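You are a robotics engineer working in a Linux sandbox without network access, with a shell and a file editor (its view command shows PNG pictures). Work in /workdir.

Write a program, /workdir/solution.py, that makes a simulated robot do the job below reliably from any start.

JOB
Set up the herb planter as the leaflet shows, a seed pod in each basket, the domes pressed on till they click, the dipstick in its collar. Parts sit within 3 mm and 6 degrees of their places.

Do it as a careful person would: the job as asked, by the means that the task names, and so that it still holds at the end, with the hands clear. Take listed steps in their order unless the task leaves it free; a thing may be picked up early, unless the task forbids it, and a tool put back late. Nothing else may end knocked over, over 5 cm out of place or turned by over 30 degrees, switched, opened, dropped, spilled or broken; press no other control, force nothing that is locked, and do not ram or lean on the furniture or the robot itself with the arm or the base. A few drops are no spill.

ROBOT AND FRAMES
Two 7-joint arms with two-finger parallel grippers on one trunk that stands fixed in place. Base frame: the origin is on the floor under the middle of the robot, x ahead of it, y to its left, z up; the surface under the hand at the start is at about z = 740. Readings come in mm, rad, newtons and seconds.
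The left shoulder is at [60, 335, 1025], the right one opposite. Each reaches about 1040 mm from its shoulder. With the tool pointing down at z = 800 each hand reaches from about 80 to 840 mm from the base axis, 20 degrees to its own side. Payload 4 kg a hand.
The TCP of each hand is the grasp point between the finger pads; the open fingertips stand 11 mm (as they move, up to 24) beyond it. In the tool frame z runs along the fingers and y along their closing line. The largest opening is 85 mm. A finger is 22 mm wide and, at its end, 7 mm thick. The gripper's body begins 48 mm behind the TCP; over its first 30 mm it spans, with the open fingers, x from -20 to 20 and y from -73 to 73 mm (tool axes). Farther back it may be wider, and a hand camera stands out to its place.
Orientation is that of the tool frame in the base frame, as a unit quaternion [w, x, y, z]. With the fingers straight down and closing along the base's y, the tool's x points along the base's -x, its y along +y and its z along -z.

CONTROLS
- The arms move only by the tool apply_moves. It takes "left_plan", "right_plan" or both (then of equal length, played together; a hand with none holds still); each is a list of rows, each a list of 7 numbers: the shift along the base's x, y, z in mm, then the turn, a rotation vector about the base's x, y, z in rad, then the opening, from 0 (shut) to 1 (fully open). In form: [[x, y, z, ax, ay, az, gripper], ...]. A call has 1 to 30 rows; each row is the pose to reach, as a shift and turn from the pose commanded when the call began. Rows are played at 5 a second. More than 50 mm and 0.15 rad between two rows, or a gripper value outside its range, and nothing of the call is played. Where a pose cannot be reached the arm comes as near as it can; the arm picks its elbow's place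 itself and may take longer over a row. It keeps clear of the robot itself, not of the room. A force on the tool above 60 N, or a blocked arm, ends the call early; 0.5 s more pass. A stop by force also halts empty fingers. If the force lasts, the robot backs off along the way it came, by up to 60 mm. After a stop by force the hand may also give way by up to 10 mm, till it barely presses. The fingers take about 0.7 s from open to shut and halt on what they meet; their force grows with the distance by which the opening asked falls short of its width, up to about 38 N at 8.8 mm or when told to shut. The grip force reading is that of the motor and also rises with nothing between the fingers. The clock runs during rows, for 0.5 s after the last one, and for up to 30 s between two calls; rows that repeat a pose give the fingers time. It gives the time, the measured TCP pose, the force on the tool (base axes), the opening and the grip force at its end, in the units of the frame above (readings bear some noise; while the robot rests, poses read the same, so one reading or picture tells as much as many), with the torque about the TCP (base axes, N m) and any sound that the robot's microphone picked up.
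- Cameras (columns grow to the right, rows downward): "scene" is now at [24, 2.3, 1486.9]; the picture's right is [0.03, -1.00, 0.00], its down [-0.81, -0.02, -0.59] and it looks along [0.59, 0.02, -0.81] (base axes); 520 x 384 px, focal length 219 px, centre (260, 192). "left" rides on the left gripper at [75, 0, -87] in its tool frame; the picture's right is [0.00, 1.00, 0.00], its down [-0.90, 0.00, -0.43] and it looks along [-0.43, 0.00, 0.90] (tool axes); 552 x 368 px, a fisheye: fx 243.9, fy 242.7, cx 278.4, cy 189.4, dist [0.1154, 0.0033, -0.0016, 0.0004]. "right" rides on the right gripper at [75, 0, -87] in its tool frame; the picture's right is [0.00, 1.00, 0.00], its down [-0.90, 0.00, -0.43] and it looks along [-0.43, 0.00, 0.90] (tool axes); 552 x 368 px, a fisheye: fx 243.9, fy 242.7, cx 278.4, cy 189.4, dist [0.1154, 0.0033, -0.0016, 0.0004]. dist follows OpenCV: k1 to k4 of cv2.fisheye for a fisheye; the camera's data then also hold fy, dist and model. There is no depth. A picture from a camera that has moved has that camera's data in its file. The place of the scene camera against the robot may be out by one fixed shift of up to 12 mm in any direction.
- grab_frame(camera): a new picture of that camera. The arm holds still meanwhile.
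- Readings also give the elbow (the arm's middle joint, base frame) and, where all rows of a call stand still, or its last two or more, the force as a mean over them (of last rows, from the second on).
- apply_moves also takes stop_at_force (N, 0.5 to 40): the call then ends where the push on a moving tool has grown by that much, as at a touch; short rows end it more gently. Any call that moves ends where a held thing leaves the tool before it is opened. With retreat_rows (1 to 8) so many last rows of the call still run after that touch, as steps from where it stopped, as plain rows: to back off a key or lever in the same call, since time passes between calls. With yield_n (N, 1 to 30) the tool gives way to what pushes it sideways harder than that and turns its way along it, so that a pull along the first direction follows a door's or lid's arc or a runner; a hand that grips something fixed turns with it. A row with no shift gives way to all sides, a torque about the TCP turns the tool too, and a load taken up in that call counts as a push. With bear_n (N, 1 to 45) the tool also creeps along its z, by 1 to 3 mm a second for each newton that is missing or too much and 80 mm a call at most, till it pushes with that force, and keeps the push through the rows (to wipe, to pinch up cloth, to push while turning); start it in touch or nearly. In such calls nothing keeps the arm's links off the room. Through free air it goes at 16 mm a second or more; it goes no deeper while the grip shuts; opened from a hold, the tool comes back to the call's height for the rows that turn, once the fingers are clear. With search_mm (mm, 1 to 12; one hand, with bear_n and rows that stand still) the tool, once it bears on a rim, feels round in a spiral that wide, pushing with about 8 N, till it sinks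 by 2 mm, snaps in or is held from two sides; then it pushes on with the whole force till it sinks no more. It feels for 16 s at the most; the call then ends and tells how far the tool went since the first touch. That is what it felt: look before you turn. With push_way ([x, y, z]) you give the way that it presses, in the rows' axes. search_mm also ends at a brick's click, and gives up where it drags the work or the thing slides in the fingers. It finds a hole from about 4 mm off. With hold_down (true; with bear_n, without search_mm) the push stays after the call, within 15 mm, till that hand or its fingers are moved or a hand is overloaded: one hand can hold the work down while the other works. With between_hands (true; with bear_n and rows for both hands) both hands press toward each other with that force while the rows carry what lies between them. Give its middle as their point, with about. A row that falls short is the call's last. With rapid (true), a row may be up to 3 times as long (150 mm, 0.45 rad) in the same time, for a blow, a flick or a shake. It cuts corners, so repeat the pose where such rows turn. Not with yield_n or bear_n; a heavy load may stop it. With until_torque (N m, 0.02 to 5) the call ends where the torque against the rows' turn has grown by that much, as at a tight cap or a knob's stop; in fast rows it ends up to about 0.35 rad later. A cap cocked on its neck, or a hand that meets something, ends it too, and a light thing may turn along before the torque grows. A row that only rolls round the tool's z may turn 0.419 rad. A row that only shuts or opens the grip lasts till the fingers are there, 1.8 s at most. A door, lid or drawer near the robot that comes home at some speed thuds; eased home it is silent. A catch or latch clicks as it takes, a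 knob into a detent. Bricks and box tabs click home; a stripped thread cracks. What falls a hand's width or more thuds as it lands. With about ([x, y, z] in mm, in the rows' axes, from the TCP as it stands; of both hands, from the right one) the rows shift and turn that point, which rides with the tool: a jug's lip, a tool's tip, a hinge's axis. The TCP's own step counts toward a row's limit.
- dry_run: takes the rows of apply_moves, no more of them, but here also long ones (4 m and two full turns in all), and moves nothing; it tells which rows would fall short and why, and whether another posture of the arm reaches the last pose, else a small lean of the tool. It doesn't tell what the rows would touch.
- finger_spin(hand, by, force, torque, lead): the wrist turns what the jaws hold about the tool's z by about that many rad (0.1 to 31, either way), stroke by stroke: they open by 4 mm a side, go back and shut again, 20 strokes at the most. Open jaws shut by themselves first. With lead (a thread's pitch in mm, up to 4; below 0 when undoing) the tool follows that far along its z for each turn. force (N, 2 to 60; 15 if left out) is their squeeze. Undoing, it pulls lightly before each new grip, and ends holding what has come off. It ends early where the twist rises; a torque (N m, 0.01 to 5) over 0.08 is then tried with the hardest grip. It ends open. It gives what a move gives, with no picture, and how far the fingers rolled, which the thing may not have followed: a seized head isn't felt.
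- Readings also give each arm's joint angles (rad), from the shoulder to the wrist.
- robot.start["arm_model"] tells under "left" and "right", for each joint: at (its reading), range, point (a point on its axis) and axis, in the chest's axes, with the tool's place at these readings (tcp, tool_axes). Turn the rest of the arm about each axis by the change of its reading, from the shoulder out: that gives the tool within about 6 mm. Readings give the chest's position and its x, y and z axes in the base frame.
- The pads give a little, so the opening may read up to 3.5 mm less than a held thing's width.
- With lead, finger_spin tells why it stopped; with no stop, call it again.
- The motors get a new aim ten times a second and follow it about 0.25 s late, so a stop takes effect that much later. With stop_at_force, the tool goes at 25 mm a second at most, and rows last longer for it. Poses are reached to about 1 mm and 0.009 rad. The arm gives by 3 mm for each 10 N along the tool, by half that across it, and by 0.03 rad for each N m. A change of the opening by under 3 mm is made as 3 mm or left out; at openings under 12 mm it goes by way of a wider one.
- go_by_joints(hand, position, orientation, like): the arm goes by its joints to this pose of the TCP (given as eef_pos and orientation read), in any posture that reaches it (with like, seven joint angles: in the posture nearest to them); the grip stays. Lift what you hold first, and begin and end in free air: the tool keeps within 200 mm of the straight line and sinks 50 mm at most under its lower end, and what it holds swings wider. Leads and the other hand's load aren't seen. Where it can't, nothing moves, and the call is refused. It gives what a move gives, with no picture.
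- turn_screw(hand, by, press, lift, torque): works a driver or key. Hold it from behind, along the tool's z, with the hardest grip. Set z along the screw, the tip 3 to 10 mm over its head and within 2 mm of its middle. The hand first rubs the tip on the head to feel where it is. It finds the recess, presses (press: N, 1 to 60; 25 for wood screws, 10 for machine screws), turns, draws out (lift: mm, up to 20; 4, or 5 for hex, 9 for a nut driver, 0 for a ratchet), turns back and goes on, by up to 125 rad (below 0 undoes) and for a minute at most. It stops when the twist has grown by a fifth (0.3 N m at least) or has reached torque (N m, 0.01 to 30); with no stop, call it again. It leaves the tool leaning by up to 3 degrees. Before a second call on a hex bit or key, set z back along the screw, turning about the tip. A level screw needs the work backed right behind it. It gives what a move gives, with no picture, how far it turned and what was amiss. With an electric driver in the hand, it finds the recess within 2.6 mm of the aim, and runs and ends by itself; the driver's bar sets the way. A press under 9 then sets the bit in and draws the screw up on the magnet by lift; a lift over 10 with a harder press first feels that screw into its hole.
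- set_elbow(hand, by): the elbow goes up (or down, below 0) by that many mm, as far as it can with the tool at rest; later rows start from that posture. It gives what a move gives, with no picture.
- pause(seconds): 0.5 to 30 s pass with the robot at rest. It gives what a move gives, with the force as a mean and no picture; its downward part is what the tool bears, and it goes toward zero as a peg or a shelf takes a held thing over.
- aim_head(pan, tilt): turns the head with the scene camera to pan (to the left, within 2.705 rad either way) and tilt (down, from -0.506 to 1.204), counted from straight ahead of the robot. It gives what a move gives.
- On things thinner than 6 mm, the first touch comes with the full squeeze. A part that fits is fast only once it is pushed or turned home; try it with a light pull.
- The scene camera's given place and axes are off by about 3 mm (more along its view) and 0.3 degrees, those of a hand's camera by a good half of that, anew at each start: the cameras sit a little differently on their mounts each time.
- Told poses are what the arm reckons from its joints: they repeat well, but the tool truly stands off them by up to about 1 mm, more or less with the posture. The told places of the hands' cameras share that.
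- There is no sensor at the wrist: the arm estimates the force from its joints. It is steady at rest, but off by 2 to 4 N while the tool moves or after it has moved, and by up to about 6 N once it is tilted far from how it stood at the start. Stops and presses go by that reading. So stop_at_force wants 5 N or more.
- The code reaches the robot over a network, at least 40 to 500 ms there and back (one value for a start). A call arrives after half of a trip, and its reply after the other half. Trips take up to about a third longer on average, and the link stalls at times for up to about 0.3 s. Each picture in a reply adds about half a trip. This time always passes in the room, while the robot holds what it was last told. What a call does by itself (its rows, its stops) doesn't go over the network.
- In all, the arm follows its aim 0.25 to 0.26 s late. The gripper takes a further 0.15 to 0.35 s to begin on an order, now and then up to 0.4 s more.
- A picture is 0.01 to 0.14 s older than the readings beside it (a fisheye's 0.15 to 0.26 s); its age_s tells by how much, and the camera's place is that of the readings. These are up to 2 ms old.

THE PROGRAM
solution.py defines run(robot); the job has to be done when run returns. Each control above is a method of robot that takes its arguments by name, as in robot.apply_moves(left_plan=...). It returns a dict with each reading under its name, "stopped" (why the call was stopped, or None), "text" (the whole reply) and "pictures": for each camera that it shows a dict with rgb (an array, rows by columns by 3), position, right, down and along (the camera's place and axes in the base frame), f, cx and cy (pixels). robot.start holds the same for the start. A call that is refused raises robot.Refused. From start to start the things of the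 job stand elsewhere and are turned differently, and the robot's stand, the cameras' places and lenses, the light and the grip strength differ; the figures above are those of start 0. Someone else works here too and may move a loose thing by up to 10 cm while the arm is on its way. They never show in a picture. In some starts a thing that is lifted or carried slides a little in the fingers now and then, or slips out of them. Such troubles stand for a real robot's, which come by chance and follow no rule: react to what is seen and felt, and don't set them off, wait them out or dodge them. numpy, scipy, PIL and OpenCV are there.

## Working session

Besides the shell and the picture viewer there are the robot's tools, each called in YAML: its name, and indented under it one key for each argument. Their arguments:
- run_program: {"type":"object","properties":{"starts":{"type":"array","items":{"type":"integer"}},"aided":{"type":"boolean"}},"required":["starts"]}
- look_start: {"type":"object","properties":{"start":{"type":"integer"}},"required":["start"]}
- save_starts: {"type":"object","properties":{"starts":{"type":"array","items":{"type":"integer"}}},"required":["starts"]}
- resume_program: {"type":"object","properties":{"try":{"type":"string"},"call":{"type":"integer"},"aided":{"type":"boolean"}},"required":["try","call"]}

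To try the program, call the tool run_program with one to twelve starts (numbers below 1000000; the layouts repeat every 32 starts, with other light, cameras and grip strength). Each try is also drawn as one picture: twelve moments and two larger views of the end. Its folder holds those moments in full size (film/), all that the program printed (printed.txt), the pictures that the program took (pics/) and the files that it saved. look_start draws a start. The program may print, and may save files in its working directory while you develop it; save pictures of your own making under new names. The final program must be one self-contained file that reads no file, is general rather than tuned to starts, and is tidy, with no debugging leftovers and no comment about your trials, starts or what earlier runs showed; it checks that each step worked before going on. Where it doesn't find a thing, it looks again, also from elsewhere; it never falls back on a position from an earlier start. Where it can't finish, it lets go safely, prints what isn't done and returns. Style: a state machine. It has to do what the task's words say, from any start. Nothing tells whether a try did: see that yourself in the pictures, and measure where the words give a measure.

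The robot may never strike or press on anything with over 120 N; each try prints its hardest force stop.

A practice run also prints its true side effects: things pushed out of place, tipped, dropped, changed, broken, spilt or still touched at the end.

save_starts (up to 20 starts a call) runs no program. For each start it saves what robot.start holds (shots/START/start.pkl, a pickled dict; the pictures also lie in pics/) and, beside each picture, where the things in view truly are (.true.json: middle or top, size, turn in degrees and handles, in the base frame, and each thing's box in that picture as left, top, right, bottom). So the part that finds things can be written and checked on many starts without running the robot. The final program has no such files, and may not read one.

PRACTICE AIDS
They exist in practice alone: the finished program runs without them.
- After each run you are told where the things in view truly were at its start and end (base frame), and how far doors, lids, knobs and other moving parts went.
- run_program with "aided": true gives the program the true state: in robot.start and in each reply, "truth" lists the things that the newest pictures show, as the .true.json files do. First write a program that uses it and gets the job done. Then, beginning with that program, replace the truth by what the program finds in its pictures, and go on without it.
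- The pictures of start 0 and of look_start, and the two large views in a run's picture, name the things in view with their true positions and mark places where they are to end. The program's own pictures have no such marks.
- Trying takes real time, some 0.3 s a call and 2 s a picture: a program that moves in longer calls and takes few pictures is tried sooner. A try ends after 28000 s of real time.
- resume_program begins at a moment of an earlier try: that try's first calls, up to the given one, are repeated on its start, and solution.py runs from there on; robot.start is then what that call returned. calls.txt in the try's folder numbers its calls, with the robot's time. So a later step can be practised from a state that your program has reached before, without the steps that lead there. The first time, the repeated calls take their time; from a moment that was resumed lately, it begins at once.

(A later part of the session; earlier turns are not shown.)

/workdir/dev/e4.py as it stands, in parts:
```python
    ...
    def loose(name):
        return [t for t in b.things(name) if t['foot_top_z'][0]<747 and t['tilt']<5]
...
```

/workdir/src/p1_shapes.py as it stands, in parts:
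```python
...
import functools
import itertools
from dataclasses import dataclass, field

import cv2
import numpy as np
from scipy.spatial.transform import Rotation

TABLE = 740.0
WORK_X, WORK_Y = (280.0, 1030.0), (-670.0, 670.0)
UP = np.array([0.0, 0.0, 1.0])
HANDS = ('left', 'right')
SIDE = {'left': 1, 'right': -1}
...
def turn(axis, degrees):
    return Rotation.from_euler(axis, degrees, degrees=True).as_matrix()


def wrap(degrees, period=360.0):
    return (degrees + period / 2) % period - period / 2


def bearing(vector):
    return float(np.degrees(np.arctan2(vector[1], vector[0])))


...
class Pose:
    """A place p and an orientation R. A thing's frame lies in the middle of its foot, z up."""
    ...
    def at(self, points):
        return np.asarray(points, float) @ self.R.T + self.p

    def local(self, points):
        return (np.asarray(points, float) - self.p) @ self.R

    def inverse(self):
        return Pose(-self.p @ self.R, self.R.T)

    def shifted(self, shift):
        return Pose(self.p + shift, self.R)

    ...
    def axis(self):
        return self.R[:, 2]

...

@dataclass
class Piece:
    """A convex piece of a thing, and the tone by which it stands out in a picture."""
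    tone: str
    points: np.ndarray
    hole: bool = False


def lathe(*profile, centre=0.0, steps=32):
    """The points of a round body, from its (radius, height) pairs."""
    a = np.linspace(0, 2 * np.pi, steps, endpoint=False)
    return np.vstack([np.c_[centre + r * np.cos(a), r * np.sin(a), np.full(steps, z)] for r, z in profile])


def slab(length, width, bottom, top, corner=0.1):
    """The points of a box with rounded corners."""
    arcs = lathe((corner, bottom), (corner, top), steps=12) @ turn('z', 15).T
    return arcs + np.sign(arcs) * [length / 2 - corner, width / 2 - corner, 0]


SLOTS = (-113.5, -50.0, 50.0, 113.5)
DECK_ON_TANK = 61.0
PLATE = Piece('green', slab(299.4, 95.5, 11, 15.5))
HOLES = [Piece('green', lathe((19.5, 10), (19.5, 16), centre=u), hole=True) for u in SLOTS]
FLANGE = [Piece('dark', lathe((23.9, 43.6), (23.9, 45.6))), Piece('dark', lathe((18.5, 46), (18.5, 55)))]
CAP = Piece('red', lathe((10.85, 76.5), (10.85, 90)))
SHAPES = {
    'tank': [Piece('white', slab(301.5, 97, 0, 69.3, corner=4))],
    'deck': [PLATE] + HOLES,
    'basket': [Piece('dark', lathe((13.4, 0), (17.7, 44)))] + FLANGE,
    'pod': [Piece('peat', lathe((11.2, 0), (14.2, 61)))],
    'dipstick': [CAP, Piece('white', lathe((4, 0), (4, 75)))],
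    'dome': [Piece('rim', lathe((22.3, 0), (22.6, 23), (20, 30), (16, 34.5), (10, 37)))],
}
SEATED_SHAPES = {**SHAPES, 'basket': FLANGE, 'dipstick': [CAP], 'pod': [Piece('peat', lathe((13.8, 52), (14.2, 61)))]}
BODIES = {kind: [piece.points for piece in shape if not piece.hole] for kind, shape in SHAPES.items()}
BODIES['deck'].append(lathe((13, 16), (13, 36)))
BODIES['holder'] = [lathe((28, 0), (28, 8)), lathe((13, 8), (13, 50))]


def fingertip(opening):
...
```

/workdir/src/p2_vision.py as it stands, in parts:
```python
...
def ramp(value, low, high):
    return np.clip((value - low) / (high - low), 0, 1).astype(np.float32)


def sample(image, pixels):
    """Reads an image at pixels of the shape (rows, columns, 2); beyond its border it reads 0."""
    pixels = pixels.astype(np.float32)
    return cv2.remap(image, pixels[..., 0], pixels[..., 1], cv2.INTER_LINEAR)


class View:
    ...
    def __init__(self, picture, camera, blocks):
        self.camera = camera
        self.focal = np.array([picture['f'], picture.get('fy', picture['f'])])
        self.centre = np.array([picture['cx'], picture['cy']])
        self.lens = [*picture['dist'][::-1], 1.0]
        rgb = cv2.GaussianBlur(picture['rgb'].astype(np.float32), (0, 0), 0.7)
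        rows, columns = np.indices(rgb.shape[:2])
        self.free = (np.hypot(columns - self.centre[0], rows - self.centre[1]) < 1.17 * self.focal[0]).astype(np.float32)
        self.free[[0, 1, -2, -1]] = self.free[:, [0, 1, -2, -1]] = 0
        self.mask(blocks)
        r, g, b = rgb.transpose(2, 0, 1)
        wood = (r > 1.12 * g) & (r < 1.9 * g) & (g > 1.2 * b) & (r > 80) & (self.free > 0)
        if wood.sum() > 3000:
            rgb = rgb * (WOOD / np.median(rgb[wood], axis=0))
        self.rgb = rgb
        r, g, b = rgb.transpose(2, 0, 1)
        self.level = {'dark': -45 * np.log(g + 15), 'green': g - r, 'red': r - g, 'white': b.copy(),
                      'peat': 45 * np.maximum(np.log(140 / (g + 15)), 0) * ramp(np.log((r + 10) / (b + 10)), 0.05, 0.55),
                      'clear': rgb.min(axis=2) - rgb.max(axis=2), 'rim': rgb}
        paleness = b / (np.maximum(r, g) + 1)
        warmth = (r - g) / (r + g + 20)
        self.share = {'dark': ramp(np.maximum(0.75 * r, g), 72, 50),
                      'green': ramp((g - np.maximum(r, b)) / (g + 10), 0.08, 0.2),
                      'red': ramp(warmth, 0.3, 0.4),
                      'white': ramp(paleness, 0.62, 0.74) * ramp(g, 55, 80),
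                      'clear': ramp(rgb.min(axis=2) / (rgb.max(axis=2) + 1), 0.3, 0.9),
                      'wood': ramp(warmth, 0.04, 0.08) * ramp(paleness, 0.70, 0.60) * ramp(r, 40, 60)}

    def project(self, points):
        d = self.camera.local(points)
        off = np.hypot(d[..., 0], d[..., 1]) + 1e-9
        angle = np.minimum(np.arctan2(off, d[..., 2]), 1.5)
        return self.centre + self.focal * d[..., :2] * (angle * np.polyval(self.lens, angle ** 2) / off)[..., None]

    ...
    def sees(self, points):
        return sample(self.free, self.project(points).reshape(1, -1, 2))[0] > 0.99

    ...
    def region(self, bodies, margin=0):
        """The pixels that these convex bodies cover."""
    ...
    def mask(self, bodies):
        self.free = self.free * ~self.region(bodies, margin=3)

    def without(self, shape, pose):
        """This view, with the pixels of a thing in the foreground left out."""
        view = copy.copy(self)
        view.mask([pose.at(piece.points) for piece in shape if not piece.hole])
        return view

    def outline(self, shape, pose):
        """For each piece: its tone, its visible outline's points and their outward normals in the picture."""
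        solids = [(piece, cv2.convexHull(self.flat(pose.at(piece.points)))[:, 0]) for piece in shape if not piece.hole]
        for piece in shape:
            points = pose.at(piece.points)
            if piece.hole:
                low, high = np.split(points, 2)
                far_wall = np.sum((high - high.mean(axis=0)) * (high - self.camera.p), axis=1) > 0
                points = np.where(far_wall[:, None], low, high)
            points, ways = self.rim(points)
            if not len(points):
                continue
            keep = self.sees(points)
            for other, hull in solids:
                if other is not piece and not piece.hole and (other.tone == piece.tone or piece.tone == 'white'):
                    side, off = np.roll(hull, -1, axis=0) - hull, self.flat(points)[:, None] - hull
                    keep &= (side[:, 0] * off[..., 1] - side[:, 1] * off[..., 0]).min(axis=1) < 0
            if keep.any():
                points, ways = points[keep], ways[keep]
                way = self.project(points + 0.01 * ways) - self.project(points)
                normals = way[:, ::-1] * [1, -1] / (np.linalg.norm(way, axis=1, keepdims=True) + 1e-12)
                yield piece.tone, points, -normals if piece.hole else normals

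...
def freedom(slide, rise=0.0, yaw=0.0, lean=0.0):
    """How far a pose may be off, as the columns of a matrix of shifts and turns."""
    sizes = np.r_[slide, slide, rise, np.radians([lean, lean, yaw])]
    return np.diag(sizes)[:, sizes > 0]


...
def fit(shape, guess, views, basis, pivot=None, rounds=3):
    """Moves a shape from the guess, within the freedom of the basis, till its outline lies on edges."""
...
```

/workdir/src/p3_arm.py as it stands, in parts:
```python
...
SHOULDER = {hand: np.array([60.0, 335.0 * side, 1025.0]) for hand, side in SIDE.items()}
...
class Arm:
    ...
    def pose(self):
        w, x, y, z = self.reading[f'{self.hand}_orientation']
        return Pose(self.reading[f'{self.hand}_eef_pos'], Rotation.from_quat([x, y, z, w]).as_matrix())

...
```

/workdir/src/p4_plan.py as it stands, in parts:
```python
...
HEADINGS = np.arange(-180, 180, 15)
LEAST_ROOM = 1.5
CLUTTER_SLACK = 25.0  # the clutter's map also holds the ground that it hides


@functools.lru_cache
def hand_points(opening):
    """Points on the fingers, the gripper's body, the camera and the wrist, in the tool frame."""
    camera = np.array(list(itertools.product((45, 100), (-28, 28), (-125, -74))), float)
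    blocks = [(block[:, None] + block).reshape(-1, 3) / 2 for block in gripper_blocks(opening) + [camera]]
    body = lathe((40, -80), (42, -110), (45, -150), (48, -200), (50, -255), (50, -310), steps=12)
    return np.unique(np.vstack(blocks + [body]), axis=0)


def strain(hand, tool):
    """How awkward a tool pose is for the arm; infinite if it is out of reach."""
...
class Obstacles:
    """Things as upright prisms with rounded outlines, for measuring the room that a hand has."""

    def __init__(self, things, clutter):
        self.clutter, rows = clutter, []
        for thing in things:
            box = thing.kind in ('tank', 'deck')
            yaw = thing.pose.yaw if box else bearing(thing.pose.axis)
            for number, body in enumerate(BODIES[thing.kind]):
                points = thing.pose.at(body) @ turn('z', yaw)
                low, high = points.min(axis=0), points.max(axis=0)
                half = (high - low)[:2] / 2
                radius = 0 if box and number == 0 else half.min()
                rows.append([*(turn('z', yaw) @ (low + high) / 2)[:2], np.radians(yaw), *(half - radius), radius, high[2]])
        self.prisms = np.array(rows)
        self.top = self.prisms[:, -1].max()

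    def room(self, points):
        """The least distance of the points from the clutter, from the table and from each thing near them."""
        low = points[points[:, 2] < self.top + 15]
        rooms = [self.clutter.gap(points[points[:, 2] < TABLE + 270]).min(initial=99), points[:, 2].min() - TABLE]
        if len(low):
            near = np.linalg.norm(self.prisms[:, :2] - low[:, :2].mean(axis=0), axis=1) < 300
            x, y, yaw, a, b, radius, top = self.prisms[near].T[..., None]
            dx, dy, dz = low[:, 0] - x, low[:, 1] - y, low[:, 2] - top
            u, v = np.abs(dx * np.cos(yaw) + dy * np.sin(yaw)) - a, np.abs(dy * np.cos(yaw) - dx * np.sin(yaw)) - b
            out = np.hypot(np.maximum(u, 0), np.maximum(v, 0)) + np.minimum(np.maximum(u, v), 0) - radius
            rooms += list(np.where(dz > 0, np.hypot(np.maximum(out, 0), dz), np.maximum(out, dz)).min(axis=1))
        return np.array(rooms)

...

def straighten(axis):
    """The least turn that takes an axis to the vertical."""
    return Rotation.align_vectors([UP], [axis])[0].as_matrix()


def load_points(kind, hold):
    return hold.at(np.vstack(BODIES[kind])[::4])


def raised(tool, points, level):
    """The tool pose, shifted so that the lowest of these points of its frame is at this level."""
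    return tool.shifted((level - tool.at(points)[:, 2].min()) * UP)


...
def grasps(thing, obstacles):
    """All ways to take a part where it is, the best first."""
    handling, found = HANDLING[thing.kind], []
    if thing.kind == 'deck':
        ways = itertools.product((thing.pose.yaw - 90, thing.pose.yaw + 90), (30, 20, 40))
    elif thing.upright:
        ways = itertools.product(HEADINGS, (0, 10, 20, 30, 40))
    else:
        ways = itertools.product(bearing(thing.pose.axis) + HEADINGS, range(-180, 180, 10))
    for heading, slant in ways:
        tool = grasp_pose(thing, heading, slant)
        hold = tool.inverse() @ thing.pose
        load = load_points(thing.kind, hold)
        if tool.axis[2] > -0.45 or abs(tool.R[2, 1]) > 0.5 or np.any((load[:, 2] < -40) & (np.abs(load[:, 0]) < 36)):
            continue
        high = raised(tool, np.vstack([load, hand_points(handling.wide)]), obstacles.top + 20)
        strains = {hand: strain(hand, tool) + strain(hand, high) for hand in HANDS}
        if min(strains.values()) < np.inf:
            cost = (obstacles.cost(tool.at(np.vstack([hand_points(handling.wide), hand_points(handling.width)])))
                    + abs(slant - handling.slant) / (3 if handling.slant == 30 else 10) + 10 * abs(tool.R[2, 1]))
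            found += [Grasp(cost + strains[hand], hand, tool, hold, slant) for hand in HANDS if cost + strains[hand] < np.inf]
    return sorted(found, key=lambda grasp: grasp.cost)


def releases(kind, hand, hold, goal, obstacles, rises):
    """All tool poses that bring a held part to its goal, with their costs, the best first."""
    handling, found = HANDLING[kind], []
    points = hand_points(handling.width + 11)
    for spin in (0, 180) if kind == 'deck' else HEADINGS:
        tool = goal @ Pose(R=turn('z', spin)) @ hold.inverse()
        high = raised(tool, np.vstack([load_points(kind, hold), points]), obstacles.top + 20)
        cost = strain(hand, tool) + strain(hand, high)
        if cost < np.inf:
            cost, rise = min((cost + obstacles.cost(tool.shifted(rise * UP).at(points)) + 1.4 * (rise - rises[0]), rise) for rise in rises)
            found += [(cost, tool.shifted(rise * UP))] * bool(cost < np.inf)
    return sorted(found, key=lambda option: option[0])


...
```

```bash
cd /workdir && cp -r src /tmp/src_v1 && python3 - <<'EOF'
p='src/p1_shapes.py'; s=open(p).read()
s=s.replace("'pod': [Piece('peat', lathe((13.8, 52), (14.2, 61)))]","'pod': [Piece('peat', lathe((14.5, 54), (15, 61)))]")
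open(p,'w').write(s)

p='src/p2_vision.py'; s=open(p).read()
old=s[s.index("        self.level = {"):s.index("    def project(")]
new='''        paleness = b / (np.maximum(r, g) + 1)
        warmth = (r - g) / (r + g + 20)
        brown = ramp(np.log((r + 10) / (b + 10)), 0.05, 0.55)
        self.level = {'dark': -45 * np.log(g + 15), 'peat': 45 * np.maximum(np.log(140 / (g + 15)), 0) * brown,
                      'green': g - r, 'red': r - g, 'white': b.copy(), 'clear': rgb.min(axis=2) - rgb.max(axis=2), 'rim': rgb}
        dark = ramp(np.maximum(0.75 * r, g), 72, 50)
        self.share = {'dark': dark, 'peat': dark * brown,
                      'green': ramp((g - np.maximum(r, b)) / (g + 10), 0.08, 0.2),
                      'red': ramp(warmth, 0.3, 0.4),
                      'white': ramp(paleness, 0.62, 0.74) * ramp(g, 55, 80),
                      'clear': ramp(rgb.min(axis=2) / (rgb.max(axis=2) + 1), 0.3, 0.9),
                      'wood': ramp(warmth, 0.04, 0.08) * ramp(paleness, 0.70, 0.60) * ramp(r, 40, 60)}

'''
s=s.replace(old,new)
old=s[s.index("    def without(self"):s.index("    def outline(")]
new='''    def without(self, things):
        """This view, with the pixels of these things left out."""
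        view = copy.copy(self)
        view.mask([thing.pose.at(body) for thing in things for body in BODIES[thing.kind]])
        return view

'''
s=s.replace(old,new)
open(p,'w').write(s)
EOF
cat > src/p2_zfind.py <<'EOF'


# ---------------------------------------------------------------- finding things

CELL = 3.0
GRID = np.stack(np.meshgrid(np.arange(*WORK_X, CELL), np.arange(*WORK_Y, CELL), indexing='ij'), axis=-1)
TONE = {'tank': 'white', 'deck': 'green', 'basket': 'dark', 'pod': 'dark', 'dipstick': 'red', 'dome': 'clear'}
MIDDLE = {'tank': 35.0, 'deck': 13.0, 'basket': 36.0, 'pod': 34.0, 'dipstick': 83.0, 'dome': 19.0, 'holder': 25.0}
FALLEN = {'basket': (76.6, 180), 'pod': (87.2, 180), 'dipstick': (84.8,), 'dome': (90, 135, 180)}
IN_HOLDER = 5.0
FOUND = 0.45  # the least score of a thing that counts as seen


@dataclass(eq=False)
class Thing:
    kind: str
    pose: Pose
    score: float = 1.0

    @property
    def middle(self):
        return self.pose.at([0, 0, MIDDLE[self.kind]])

    @property
    def points(self):
        return self.pose.at(np.vstack(BODIES[self.kind]))

    @property
    def upright(self):
        return self.pose.lean < 20

    @property
    def on_table(self):
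        return self.points[:, 2].min() < TABLE + IN_HOLDER + 3

    @property
    def standing(self):
        return self.upright and self.on_table


def centred(kind, middle, lean=0.0, heading=0.0):
    """The pose of a thing with its middle at this point; its top leans toward the heading."""
    R = turn('z', heading) @ turn('y', lean)
    return Pose(middle - R[:, 2] * MIDDLE[kind], R)


def resting(kind, place, lean=0.0, heading=0.0):
    """The pose of a thing that rests on the table with its middle over this place."""
    thing = Thing(kind, centred(kind, np.array([place[0], place[1], TABLE]), lean, heading))
    ground = TABLE + IN_HOLDER * (kind == 'dipstick' and lean == 0)
    return thing.pose.shifted((ground - thing.points[:, 2].min()) * UP)


def plan_view(view, tone, height):
    """The tone's share on a level plane, and where the view shows that plane."""
    points = np.dstack([GRID, np.full(GRID.shape[:2], height)])
    rays = points - view.camera.p
    steep = np.hypot(rays[..., 0], rays[..., 1]) < -1.5 * rays[..., 2]
    pixels = view.project(points)
    return sample(view.share[tone], pixels), sample(view.free, pixels) * steep.astype(np.float32)


def disc(radius):
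    size = 2 * int(radius / CELL) + 1
    return cv2.getStructuringElement(cv2.MORPH_ELLIPSE, (size, size))


def mean_within(kernel, share, shown):
    """The mean share under the kernel, and how much of the kernel is shown."""
    kernel = kernel.astype(np.float32)
    weight = cv2.filter2D(shown, -1, kernel, borderType=cv2.BORDER_CONSTANT)
    return cv2.filter2D(share * shown, -1, kernel, borderType=cv2.BORDER_CONSTANT) / (weight + 1e-3), weight / kernel.sum()


def find_box(kind, views, rises=(0.0,), askew=False):
    """Finds the tank or the deck, with its foot at one of these heights over the table."""
    found = []
    for rise in rises:
        top = TABLE + rise + SHAPES[kind][0].points[:, 2].max()
        shares, shown = np.array([plan_view(view, TONE[kind], top) for view in views]).transpose(1, 0, 2, 3)
        share = np.where(shown > 0.9, shares, 1).min(axis=0).astype(np.float32)
        shown = (shown.max(axis=0) > 0.9).astype(np.float32)
        offsets = (np.indices((121, 121)).transpose(1, 2, 0) - 60) * CELL
        peaks = []
        for yaw in range(0, 180, 6):
            out = (np.abs(offsets @ turn('z', yaw)[:2, :2]) - [150, 48]).max(axis=2)
            kernel = (out < 0) / np.sum(out < 0) - (abs(out - 14) < 10) / np.sum(abs(out - 14) < 10)
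            match = cv2.filter2D((share - 0.5) * shown, -1, kernel, borderType=cv2.BORDER_CONSTANT)
            peaks.append((match.max(), yaw, *GRID.reshape(-1, 2)[match.argmax()]))
        _, yaw, x, y = max(peaks)
        guess = Pose([x, y, TABLE + rise], turn('z', yaw))
        found.append(fit(SHAPES[kind], guess, views, freedom(8, 0, 4), rounds=4))
        if askew:
            rough = fit(SHAPES[kind], guess, views, freedom(10, 12, 5, 10))
            found.append(fit(SHAPES[kind], rough.pose, views, freedom(4, 5, 2, 4)))
    best = max(found, key=lambda result: result.support + 0.05 * (result.pose.lean == 0))
    return Thing(kind, best.pose, best.support) if best.support > 0.4 else None


def spots(views, tone, height):
    """Places at which one of the views shows a patch of this tone."""
    places = []
    for view in views:
        share, shown = plan_view(view, tone, height)
        if tone == 'clear':
            shown = shown * (1 - cv2.dilate(plan_view(view, 'dark', height)[0], disc(4)))
        inner, amount = mean_within(disc({'dark': 13, 'peat': 11, 'red': 8, 'clear': 18}[tone]), share, shown)
        if tone == 'clear':
            ring = disc(42) - np.pad(disc(30), 4)
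            inner = 3.6 * (inner - mean_within(ring, share, shown)[0])
        match = cv2.GaussianBlur(inner * (amount > 0.6), (0, 0), 2)
        places += list(GRID[(match > 0.4) & (match == cv2.dilate(match, disc(20)))])
    return places


def likeness(kind, pose, views):
    """How well the colours within a thing's outline suit it, from 0 to 1."""
    marks = []
    for view in views:
        inside = view.region([pose.at(piece.points) for piece in SHAPES[kind] if piece.tone != 'white'])
        near = cv2.dilate(inside.astype(np.uint8), np.ones((9, 9), np.uint8)).astype(bool) & ~inside & (view.free > 0)
        inside &= view.free > 0
        if inside.sum() < 40 or near.sum() < 20:
            continue
        share = view.share[TONE[kind]]
        if kind == 'dome':
            ground = (view.share['wood'] + view.share['green'])[near].mean()
            mark = ramp(np.median(share[inside]) - np.median(share[near]), 0.03, 0.15) * ramp(ground, 0.2, 0.6)
        else:
            mark = ramp(share[inside].mean(), 0.2, 0.6)
        marks.append((mark, inside.sum()))
    return float(np.average([mark for mark, _ in marks], weights=[size for _, size in marks])) if marks else 0.0


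def try_pose(guess, views, slide, turning=15.0, caught=False):
    """Fits a part near the guess and scores it. Unless it is caught on something, it keeps its height and lean."""
    kind = guess.kind
    shape = [CAP] if kind == 'dipstick' and guess.standing else SHAPES[kind]
    basis = freedom(slide, slide, 0, turning) if caught else freedom(slide, 0, turning * (kind == 'deck' or not guess.upright))
    found = fit(shape, guess.pose, views, basis, pivot=guess.middle)
    score = found.support * min(1.0, found.points / 30)
    return Thing(kind, found.pose, score * likeness(kind, found.pose, views) if score > 0.35 else 0.0)


def identify(kinds, place, views, fallen=False):
    """The part and resting pose that explain the pictures best at this place of the table."""
    point = np.array([[place[0], place[1], TABLE + 25]])
    views = sorted((view for view in views if view.sees(point)[0]), key=lambda view: gap(view.camera.p, place))[:4]
    guesses = [Thing(kind, resting(kind, place)) for kind in kinds]
    if fallen:
        guesses += [Thing(kind, resting(kind, place, lean, heading)) for kind in kinds for lean in FALLEN[kind]
                    for heading in (range(0, 360, 30) if lean < 180 else [0])]
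    things = [try_pose(guess, views, 10) for guess in guesses]
    return max(things, key=lambda thing: thing.score + 0.03 * thing.upright)


def find_parts(views, wanted, kinds, fallen=False):
    """The parts of these kinds on the table, at the places for which wanted is true."""
    things = []
    for tone, rivals, standing, lying in (('dark', ('basket', 'pod'), 32, 16), ('red', ('dipstick',), 88, 11),
                                          ('clear', ('dome',), 19, 22)):
        tried = []
        for place in spots(views, tone, TABLE + (lying if fallen else standing)) if set(rivals) & set(kinds) else ():
            explained = any(gap(place, thing.middle) < 28 and thing.score > 0.7 for thing in things)
            if wanted(place) and not explained and all(gap(place, other) > 12 for other in tried):
                tried.append(place)
                things.append(identify(rivals, place, views, fallen))
    parts = []
    for thing in sorted(things, key=lambda thing: -thing.score):
        if thing.score > 0.4 and wanted(thing.middle) and all(gap(thing.middle, other.middle) > 24 for other in parts):
            parts.append(thing)
    return [thing for thing in parts if thing.kind in kinds]


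def find_caught(kind, place, views):
    """Fits a part that hangs or leans on something near this place, at any height and in any direction."""
    steps = np.arange(-28, 29, 4.0)
    points = np.stack(np.meshgrid(place[0] + steps, place[1] + steps, TABLE + np.arange(10, 140, 4.0)), axis=-1)
    shares = []
    for view in views:
        pixels = view.project(points.reshape(len(steps), -1, 3))
        shares.append(0.4 + sample(view.free, pixels) * (sample(view.share[SHAPES[kind][0].tone], pixels) - 0.4))
    filled = gaussian_filter(np.min(shares, axis=0).reshape(points.shape[:3]), 2.5, mode='constant')
    middle = points.reshape(-1, 3)[filled.argmax()]
    guesses = [Thing(kind, centred(kind, middle, lean, heading)) for lean in range(0, 181, 30)
               for heading in (range(0, 360, 30) if lean % 180 else [0])]
    best = max((try_pose(guess, views, 5, 12, caught=True) for guess in guesses), key=lambda thing: thing.score)
    return try_pose(best, views, 2, 5, caught=True)


def footprint_gap(pose, points):
    """How far points lie outside the footprint of the tank or deck at this pose; below 0 inside."""
    out = np.abs((np.asarray(points)[..., :2] - pose.p[:2]) @ turn('z', pose.yaw)[:2, :2]) - [150, 48]
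    return np.linalg.norm(np.maximum(out, 0), axis=-1) + np.minimum(out.max(axis=-1), 0)


class Clutter:
    """Where the table is taken by large things that have no part in the job."""

    def __init__(self, views, boxes):
        shares, shown = np.array([plan_view(view, 'wood', TABLE) for view in views]).transpose(1, 0, 2, 3)
        taken = (shares * shown).max(axis=0) < 0.5
        for box in boxes:
            taken &= footprint_gap(box.pose, GRID) > 35
        taken = cv2.morphologyEx(taken.astype(np.uint8), cv2.MORPH_OPEN, disc(30))
        self.distance = (cv2.distanceTransform(1 - taken, cv2.DIST_L2, 5) - cv2.distanceTransform(taken, cv2.DIST_L2, 5)) * CELL

    def gap(self, points):
        cells = np.round((np.asarray(points)[..., :2] - GRID[0, 0]) / CELL).astype(int)
        cells = np.clip(cells, 0, np.array(self.distance.shape) - 1)
        return self.distance[cells[..., 0], cells[..., 1]]
EOF
sed -i 's/^from scipy.spatial.transform import Rotation/from scipy.ndimage import gaussian_filter\nfrom scipy.spatial.transform import Rotation/' src/p1_shapes.py
cat > src/p3_zscene.py <<'EOF'


# ---------------------------------------------------------------- what is known of the table

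@dataclass(frozen=True)
class Handling:
    """How a kind of part is held and seated. Heights count from the part's foot."""
    grip: float  # height at which it is gripped
    depth: float  # how far behind the fingertips
    width: float  # its width there
    wide: float  # opening to take it
    shut: float  # opening asked to hold it
    slant: float  # slant of the tool that shows it best
    seat: float  # height of its foot when seated, over the deck's foot
    entry: float  # height over the seat at which it enters the planter
    release: float  # height over the seat at which it is let go
    play: float  # how well it has to be aimed
    proud: float  # height over the seat up to which it counts as seated


HANDLING = {
    'deck': Handling(30, 7, 26, 46, 15, 30, 0, 9, -1.5, 0.5, 3),
    'basket': Handling(44.5, 7, 47, 66, 43, 10, -28, 44, 8, 1.2, 4.5),
    'pod': Handling(53, 10, 28, 48, 25, 10, -24, 51, 12, 1.2, 11),
    'dipstick': Handling(84, 8, 22, 44, 16, 10, -39, 75, 3, 0.4, 6),
    'dome': Handling(18, 8, 44, 62, 40, 30, 18, 22, -0.5, 0.4, 3),
}
STEPS = {'deck': (0.0,), 'basket': SLOTS, 'pod': SLOTS, 'dipstick': (0.0,), 'dome': SLOTS}


class Scene:
    """Where the planter and the parts are, and which parts are seated. Its methods keep that up to date from views."""

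    def __init__(self):
        self.planter = Pose()  # the deck's frame once it lies on the tank
        self.clutter = self.holder = None
        self.loose = []
        self.seated = {}  # (kind, slot): offset from its place, in the planter's frame
        self.clicked = set()

    @property
    def tank(self):
        return Thing('tank', self.planter.shifted(-DECK_ON_TANK * UP))

    def set_planter(self, pose):
        yaw = self.planter.yaw + wrap(pose.yaw - self.planter.yaw, 180)
        self.planter = Pose([*pose.p[:2], TABLE + DECK_ON_TANK], turn('z', yaw))

    def seat(self, kind, slot):
        """The pose of a part in its place."""
        offset = self.seated.get(('basket', slot), (0, 0)) if kind in ('pod', 'dome') else (0, 0)
        return self.planter @ Pose([slot + offset[0], offset[1], HANDLING[kind].seat])

    def missing(self, kind):
        return [slot for slot in STEPS[kind] if (kind, slot) not in self.seated]

    def due(self):
        """The kind of part that the leaflet asks for next."""
        return next((kind for kind in STEPS if self.missing(kind)), None)

    def unpressed(self):
        return [slot for slot in SLOTS if ('dome', slot) in self.seated and slot not in self.clicked]

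    def built(self):
        return [self.tank] + [Thing(kind, self.seat(kind, slot)) for kind, slot in self.seated]

    def things(self):
        return self.built() + self.loose + [self.holder] * (self.holder is not None)

    def open_table(self, place):
        boxes = [self.tank] + [thing for thing in self.loose if thing.kind == 'deck']
        return self.clutter.gap(place) > 6 and all(footprint_gap(box.pose, place) > 4 for box in boxes)

    def take_stock(self, views):
        """Finds everything on the table, and tells whether the tank and the deck were seen."""
        tank, deck = find_box('tank', views), find_box('deck', views)
        if not tank or not deck:
            return False
        self.clutter, self.loose = Clutter(views, [tank, deck]), [deck]
        self.set_planter(tank.pose)
        self.note_parts(views, tank.pose.p, np.inf)
        return True

    def note_parts(self, views, centre, radius):
        """Brings the standing parts round a place up to date, and gives those that were seen."""
        unseen = [thing for thing in self.loose if thing.standing and thing.kind != 'deck']
        views = [view.without(self.built() + [thing for thing in self.loose if thing not in unseen]) for view in views]
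        kinds = [kind for kind in FALLEN if self.missing(kind)]
        noted, new = [], []
        for thing in find_parts(views, lambda place: gap(place, centre) < radius and self.open_table(place), kinds):
            twins = [other for other in unseen if gap(other.middle, thing.middle) < 22]
            if not twins:
                new.append(thing)
            elif twins[0].kind == thing.kind:
                twins[0].pose = thing.pose
                unseen.remove(twins[0])
                noted.append(twins[0])
        for thing in new:
            gone = [other for other in unseen if other.kind == thing.kind and gap(other.middle, centre) < radius]
            if sum(other.kind == thing.kind for other in self.loose) < len(self.missing(thing.kind)):
                self.loose.append(thing)
                noted.append(thing)
            elif gone and thing.score > 0.5:
                moved = min(gone, key=lambda other: gap(other.middle, thing.middle))
                moved.pose = thing.pose
                unseen.remove(moved)
                noted.append(moved)
        for thing in noted:
            if thing.kind == 'dipstick':
                self.holder = Thing('holder', Pose([*thing.pose.p[:2], TABLE]))
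        return noted

    @staticmethod
    def track(thing, view, slide):
        """Fits a loose part close to where it was, and gives how far it has moved; None if it isn't there."""
        found = try_pose(thing, [view], slide, turning=slide / 2 if thing.kind == 'deck' else slide)
        if found.score < FOUND:
            return None
        moved = np.linalg.norm(found.points - thing.points, axis=1).max()
        thing.pose = found.pose
        return moved

    def see_planter(self, view, slide=5.0):
        """Fits the deck on the tank, or the bare tank, and gives its frame as this view shows it."""
        if self.missing('deck'):
            found = fit(SHAPES['tank'], self.tank.pose, [view], freedom(slide, 1.5, slide / 3))
            found.pose = found.pose.shifted(DECK_ON_TANK * UP)
        else:
            shape = [PLATE] + [hole for hole, slot in zip(HOLES, SLOTS) if slot in self.missing('basket')]
            found = fit(shape, self.planter, [view], freedom(slide, 1.0, slide / 3))
        if found.support < 0.5 or found.points < 40:
            return None
        self.set_planter(found.pose)
        return found.pose

    def see_basket(self, view, planter, slot):
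        """Measures where a basket stands within the play of its hole."""
        found = fit(FLANGE, planter @ Pose([slot, 0, HANDLING['basket'].seat]), [view], freedom(1.5))
        if found.support > 0.5:
            self.seated['basket', slot] = planter.local(found.pose.p)[:2] - [slot, 0]

    def see_seated(self, kind, slot, views):
        """Tells whether the views show a part in this seat, and notes it if so."""
        seat = self.seat(kind, slot)
        if kind == 'dome':  # it pales the black basket under it
            flange = self.seat('basket', slot).at(FLANGE[0].points)
            dark = np.concatenate([view.share['dark'][view.region([flange]) & (view.free > 0)] for view in views])
            sits = dark.size > 200 and dark.mean() < 0.55
        else:
            basis = freedom(3, 5, 1, 2) if kind == 'deck' else freedom(2.5, 4)
            found = fit(SEATED_SHAPES[kind], seat, views, basis)
            sits = (found.support > 0.55 and gap(found.pose.p, seat.p) < 6 and found.pose.lean < 1.3
                    and abs(found.pose.p[2] - seat.p[2]) < HANDLING[kind].proud)
        if sits:
            self.seated[kind, slot] = np.zeros(2)
        return sits

    def apart_from_others(self, kind, view):
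        """The view without the known things that look like this kind of part."""
        alike = [thing for thing in self.built()[1:] if SHAPES[thing.kind][0].tone == SHAPES[kind][0].tone]
        return view.without(alike + self.loose)

    def suspects(self, kind, view):
        """The places at which a view shows what may be a lost part, the likeliest first."""
        if kind == 'deck':
            deck = find_box('deck', [view], (0, 30, DECK_ON_TANK), askew=True)
            return [deck.middle] if deck else []
        table = view.without(self.built() + self.loose)
        places = [thing.middle for thing in find_parts([table], self.open_table, [kind], fallen=True)]
        if footprint_gap(self.planter, view.camera.p) < 100:
            for height in (TABLE + DECK_ON_TANK + 35, TABLE + 20) if kind != 'dome' else ():
                found = spots([self.apart_from_others(kind, view)], SHAPES[kind][0].tone, height)
                places += [place for place in found if footprint_gap(self.planter, place) < 30]
            places += sorted((self.seat(kind, slot).p for slot in self.missing(kind)), key=lambda place: gap(place, view.camera.p))
        return places

    def recover(self, kind, place, views):
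        """Makes out a lost part near a place in views from several sides, and tells whether it was found."""
        if any(self.see_seated(kind, slot, views) for slot in self.missing(kind) if gap(self.seat(kind, slot).p, place) < 30):
            return True
        if kind == 'deck':
            found = [find_box('deck', views, (0, 30, DECK_ON_TANK), askew=True)]
        else:
            table = [view.without(self.built() + self.loose) for view in views]
            found = find_parts(table, lambda spot: gap(spot, place) < 45 and self.open_table(spot), [kind], fallen=True)
            if kind != 'dome' and all(thing.score < 0.6 for thing in found):
                found.append(find_caught(kind, place, [self.apart_from_others(kind, view) for view in views]))
        found = [thing for thing in found if thing and thing.score > FOUND]
        if found:
            self.loose.append(max(found, key=lambda thing: thing.score + 0.1 * thing.on_table))
        return bool(found)
EOF
python3 - <<'EOF'
p='/workdir/src/p4_plan.py'; s=open(p).read()
head='''

# ---------------------------------------------------------------- planning grasps

HEADINGS = np.arange(-180, 180, 15)
LEAST_ROOM = 1.5
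CLUTTER_SLACK = 25.0  # the clutter's map also holds the ground that it hides
LAYING_LEANS = {'basket': (0, 76.6), 'pod': (0, 87.2), 'dipstick': (84.8,), 'dome': (0, 30, 55, 90)}


'''
s=head+s[s.index("@functools.lru_cache"):]
s=s[:s.index("@dataclass\nclass Scene:")]+s[s.index("def straighten("):]
s=s.replace('''    def __init__(self, things, clutter):
        self.clutter, rows = clutter, []
        for thing in things:
''','''    def __init__(self, scene, but=None):
        self.clutter, rows = scene.clutter, []
        for thing in (thing for thing in scene.things() if thing is not but):
''')
s=s[:s.index("def releases(")]+'''@dataclass
class Placing:
    cost: float
    tool: Pose
    rise: float  # how high over its goal the part is let go


def placings(kind, hand, hold, goal, obstacles, rises):
    """All ways to bring a held part to a goal, the best first."""
    found, points = [], hand_points(HANDLING[kind].width + 11)
    bulk = np.vstack([load_points(kind, hold), points])
    for spin in (0, 180) if kind == 'deck' else HEADINGS:
        tool = goal @ Pose(R=turn('z', spin)) @ hold.inverse()
        cost = strain(hand, tool) + strain(hand, raised(tool, bulk, obstacles.top + 20)) if tool.axis[2] < -0.15 else np.inf
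        if cost < np.inf:
            found.append(min((Placing(cost + obstacles.cost(tool.at(points) + rise * UP) + 1.4 * (rise - rises[0]),
                                      tool.shifted(rise * UP), rise) for rise in rises), key=BY_COST))
    return sorted((placing for placing in found if placing.cost < np.inf), key=BY_COST)


def seatings(scene, kind, hand, hold, slot, obstacles):
    """All ways to bring a held part into a seat, the best first."""
    least = HANDLING[kind].release
    rises = [least + extra for extra in ((0,) if least < 0 else (0, 4, 8))]
    return placings(kind, hand, hold, scene.seat(kind, slot), obstacles, rises)


def free_place(hand, obstacles):
    """The most open place of the table in easy reach of a hand."""
    def cost(place):
        room = np.delete(obstacles.room(np.array([[*place, TABLE]])), 1).min()
        return max(0, 130 - room) + gap(place, (560, 280 * SIDE[hand])) / 8
    return min(itertools.product(range(400, 721, 32), SIDE[hand] * np.arange(0, 480, 32)), key=cost)


def layings(thing, hand, hold, obstacles, place):
    """All ways to set a held part down at a place, so that it is easy to take again; the best first."""
    if thing.kind == 'deck':
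        return placings('deck', hand, hold, thing.pose, obstacles, [0])
    found, toward = [], bearing(SHOULDER[hand][:2] - place)
    for lean in LAYING_LEANS[thing.kind]:
        for swing in (0, -30, 30, -60, 60) if lean else (0,):
            for placing in placings(thing.kind, hand, hold, resting(thing.kind, place, lean, toward + swing), obstacles, (0, 3, 6)):
                placing.cost += lean / 5 + abs(swing) / 30
                found.append(placing)
    return sorted(found, key=BY_COST)


@dataclass
class Errand:
    """One part's way from where it is to its seat or, with no slot, to a better pose on the table."""
    cost: float
    thing: Thing
    grasp: Grasp
    slot: float
    release: Pose


def errands(scene, things):
    """The ways to seat one of these parts straight from where it is."""
    found = []
    for thing in things:
        obstacles, options = Obstacles(scene, but=thing), {}
        for grasp in grasps(thing, obstacles):
            for slot in scene.missing(thing.kind) if -50 <= grasp.slant <= 80 else ():
                key = grasp.hand, grasp.slant, slot
                if key not in options:
                    options[key] = seatings(scene, thing.kind, grasp.hand, grasp.hold, slot, obstacles)[:2]
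                found += [Errand(grasp.cost + placing.cost + gap(grasp.tool.p, placing.tool.p) / 100, thing, grasp, slot, placing.tool)
                          for placing in options[key]]
    return found


def detours(scene, things):
    """The ways to move one of these parts to a better pose on the table."""
    found = []
    for thing in things:
        obstacles, options = Obstacles(scene, but=thing), {}
        places = {hand: free_place(hand, obstacles) for hand in HANDS}
        for grasp in grasps(thing, obstacles):
            key = grasp.hand, grasp.slant
            if key not in options:
                options[key] = layings(thing, grasp.hand, grasp.hold, obstacles, places[grasp.hand])[:2]
            found += [Errand(grasp.cost + placing.cost, thing, grasp, None, placing.tool) for placing in options[key]]
    return found
'''
s=s.replace("key=lambda grasp: grasp.cost)","key=BY_COST)")
s=s.replace("LEAST_ROOM = 1.5\n","BY_COST = operator.attrgetter('cost')\nLEAST_ROOM = 1.5\n").replace("min(initial=99)","min(initial=200)")
open(p,'w').write(s)
p='/workdir/src/p1_shapes.py'; s=open(p).read()
s=s.replace("import itertools\nfrom dataclasses import dataclass, field","import itertools\nimport operator\nfrom dataclasses import dataclass")
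open(p,'w').write(s)
EOF
cat mk.sh
```

```text
#!/bin/bash
# usage: mk.sh [extra dev files]   (no argument: the clean program)
cd /workdir; cat src/p[1-5]_*.py "$@" > solution.py; python -c "import ast;ast.parse(open('solution.py').read())"; wc -l solution.py
```

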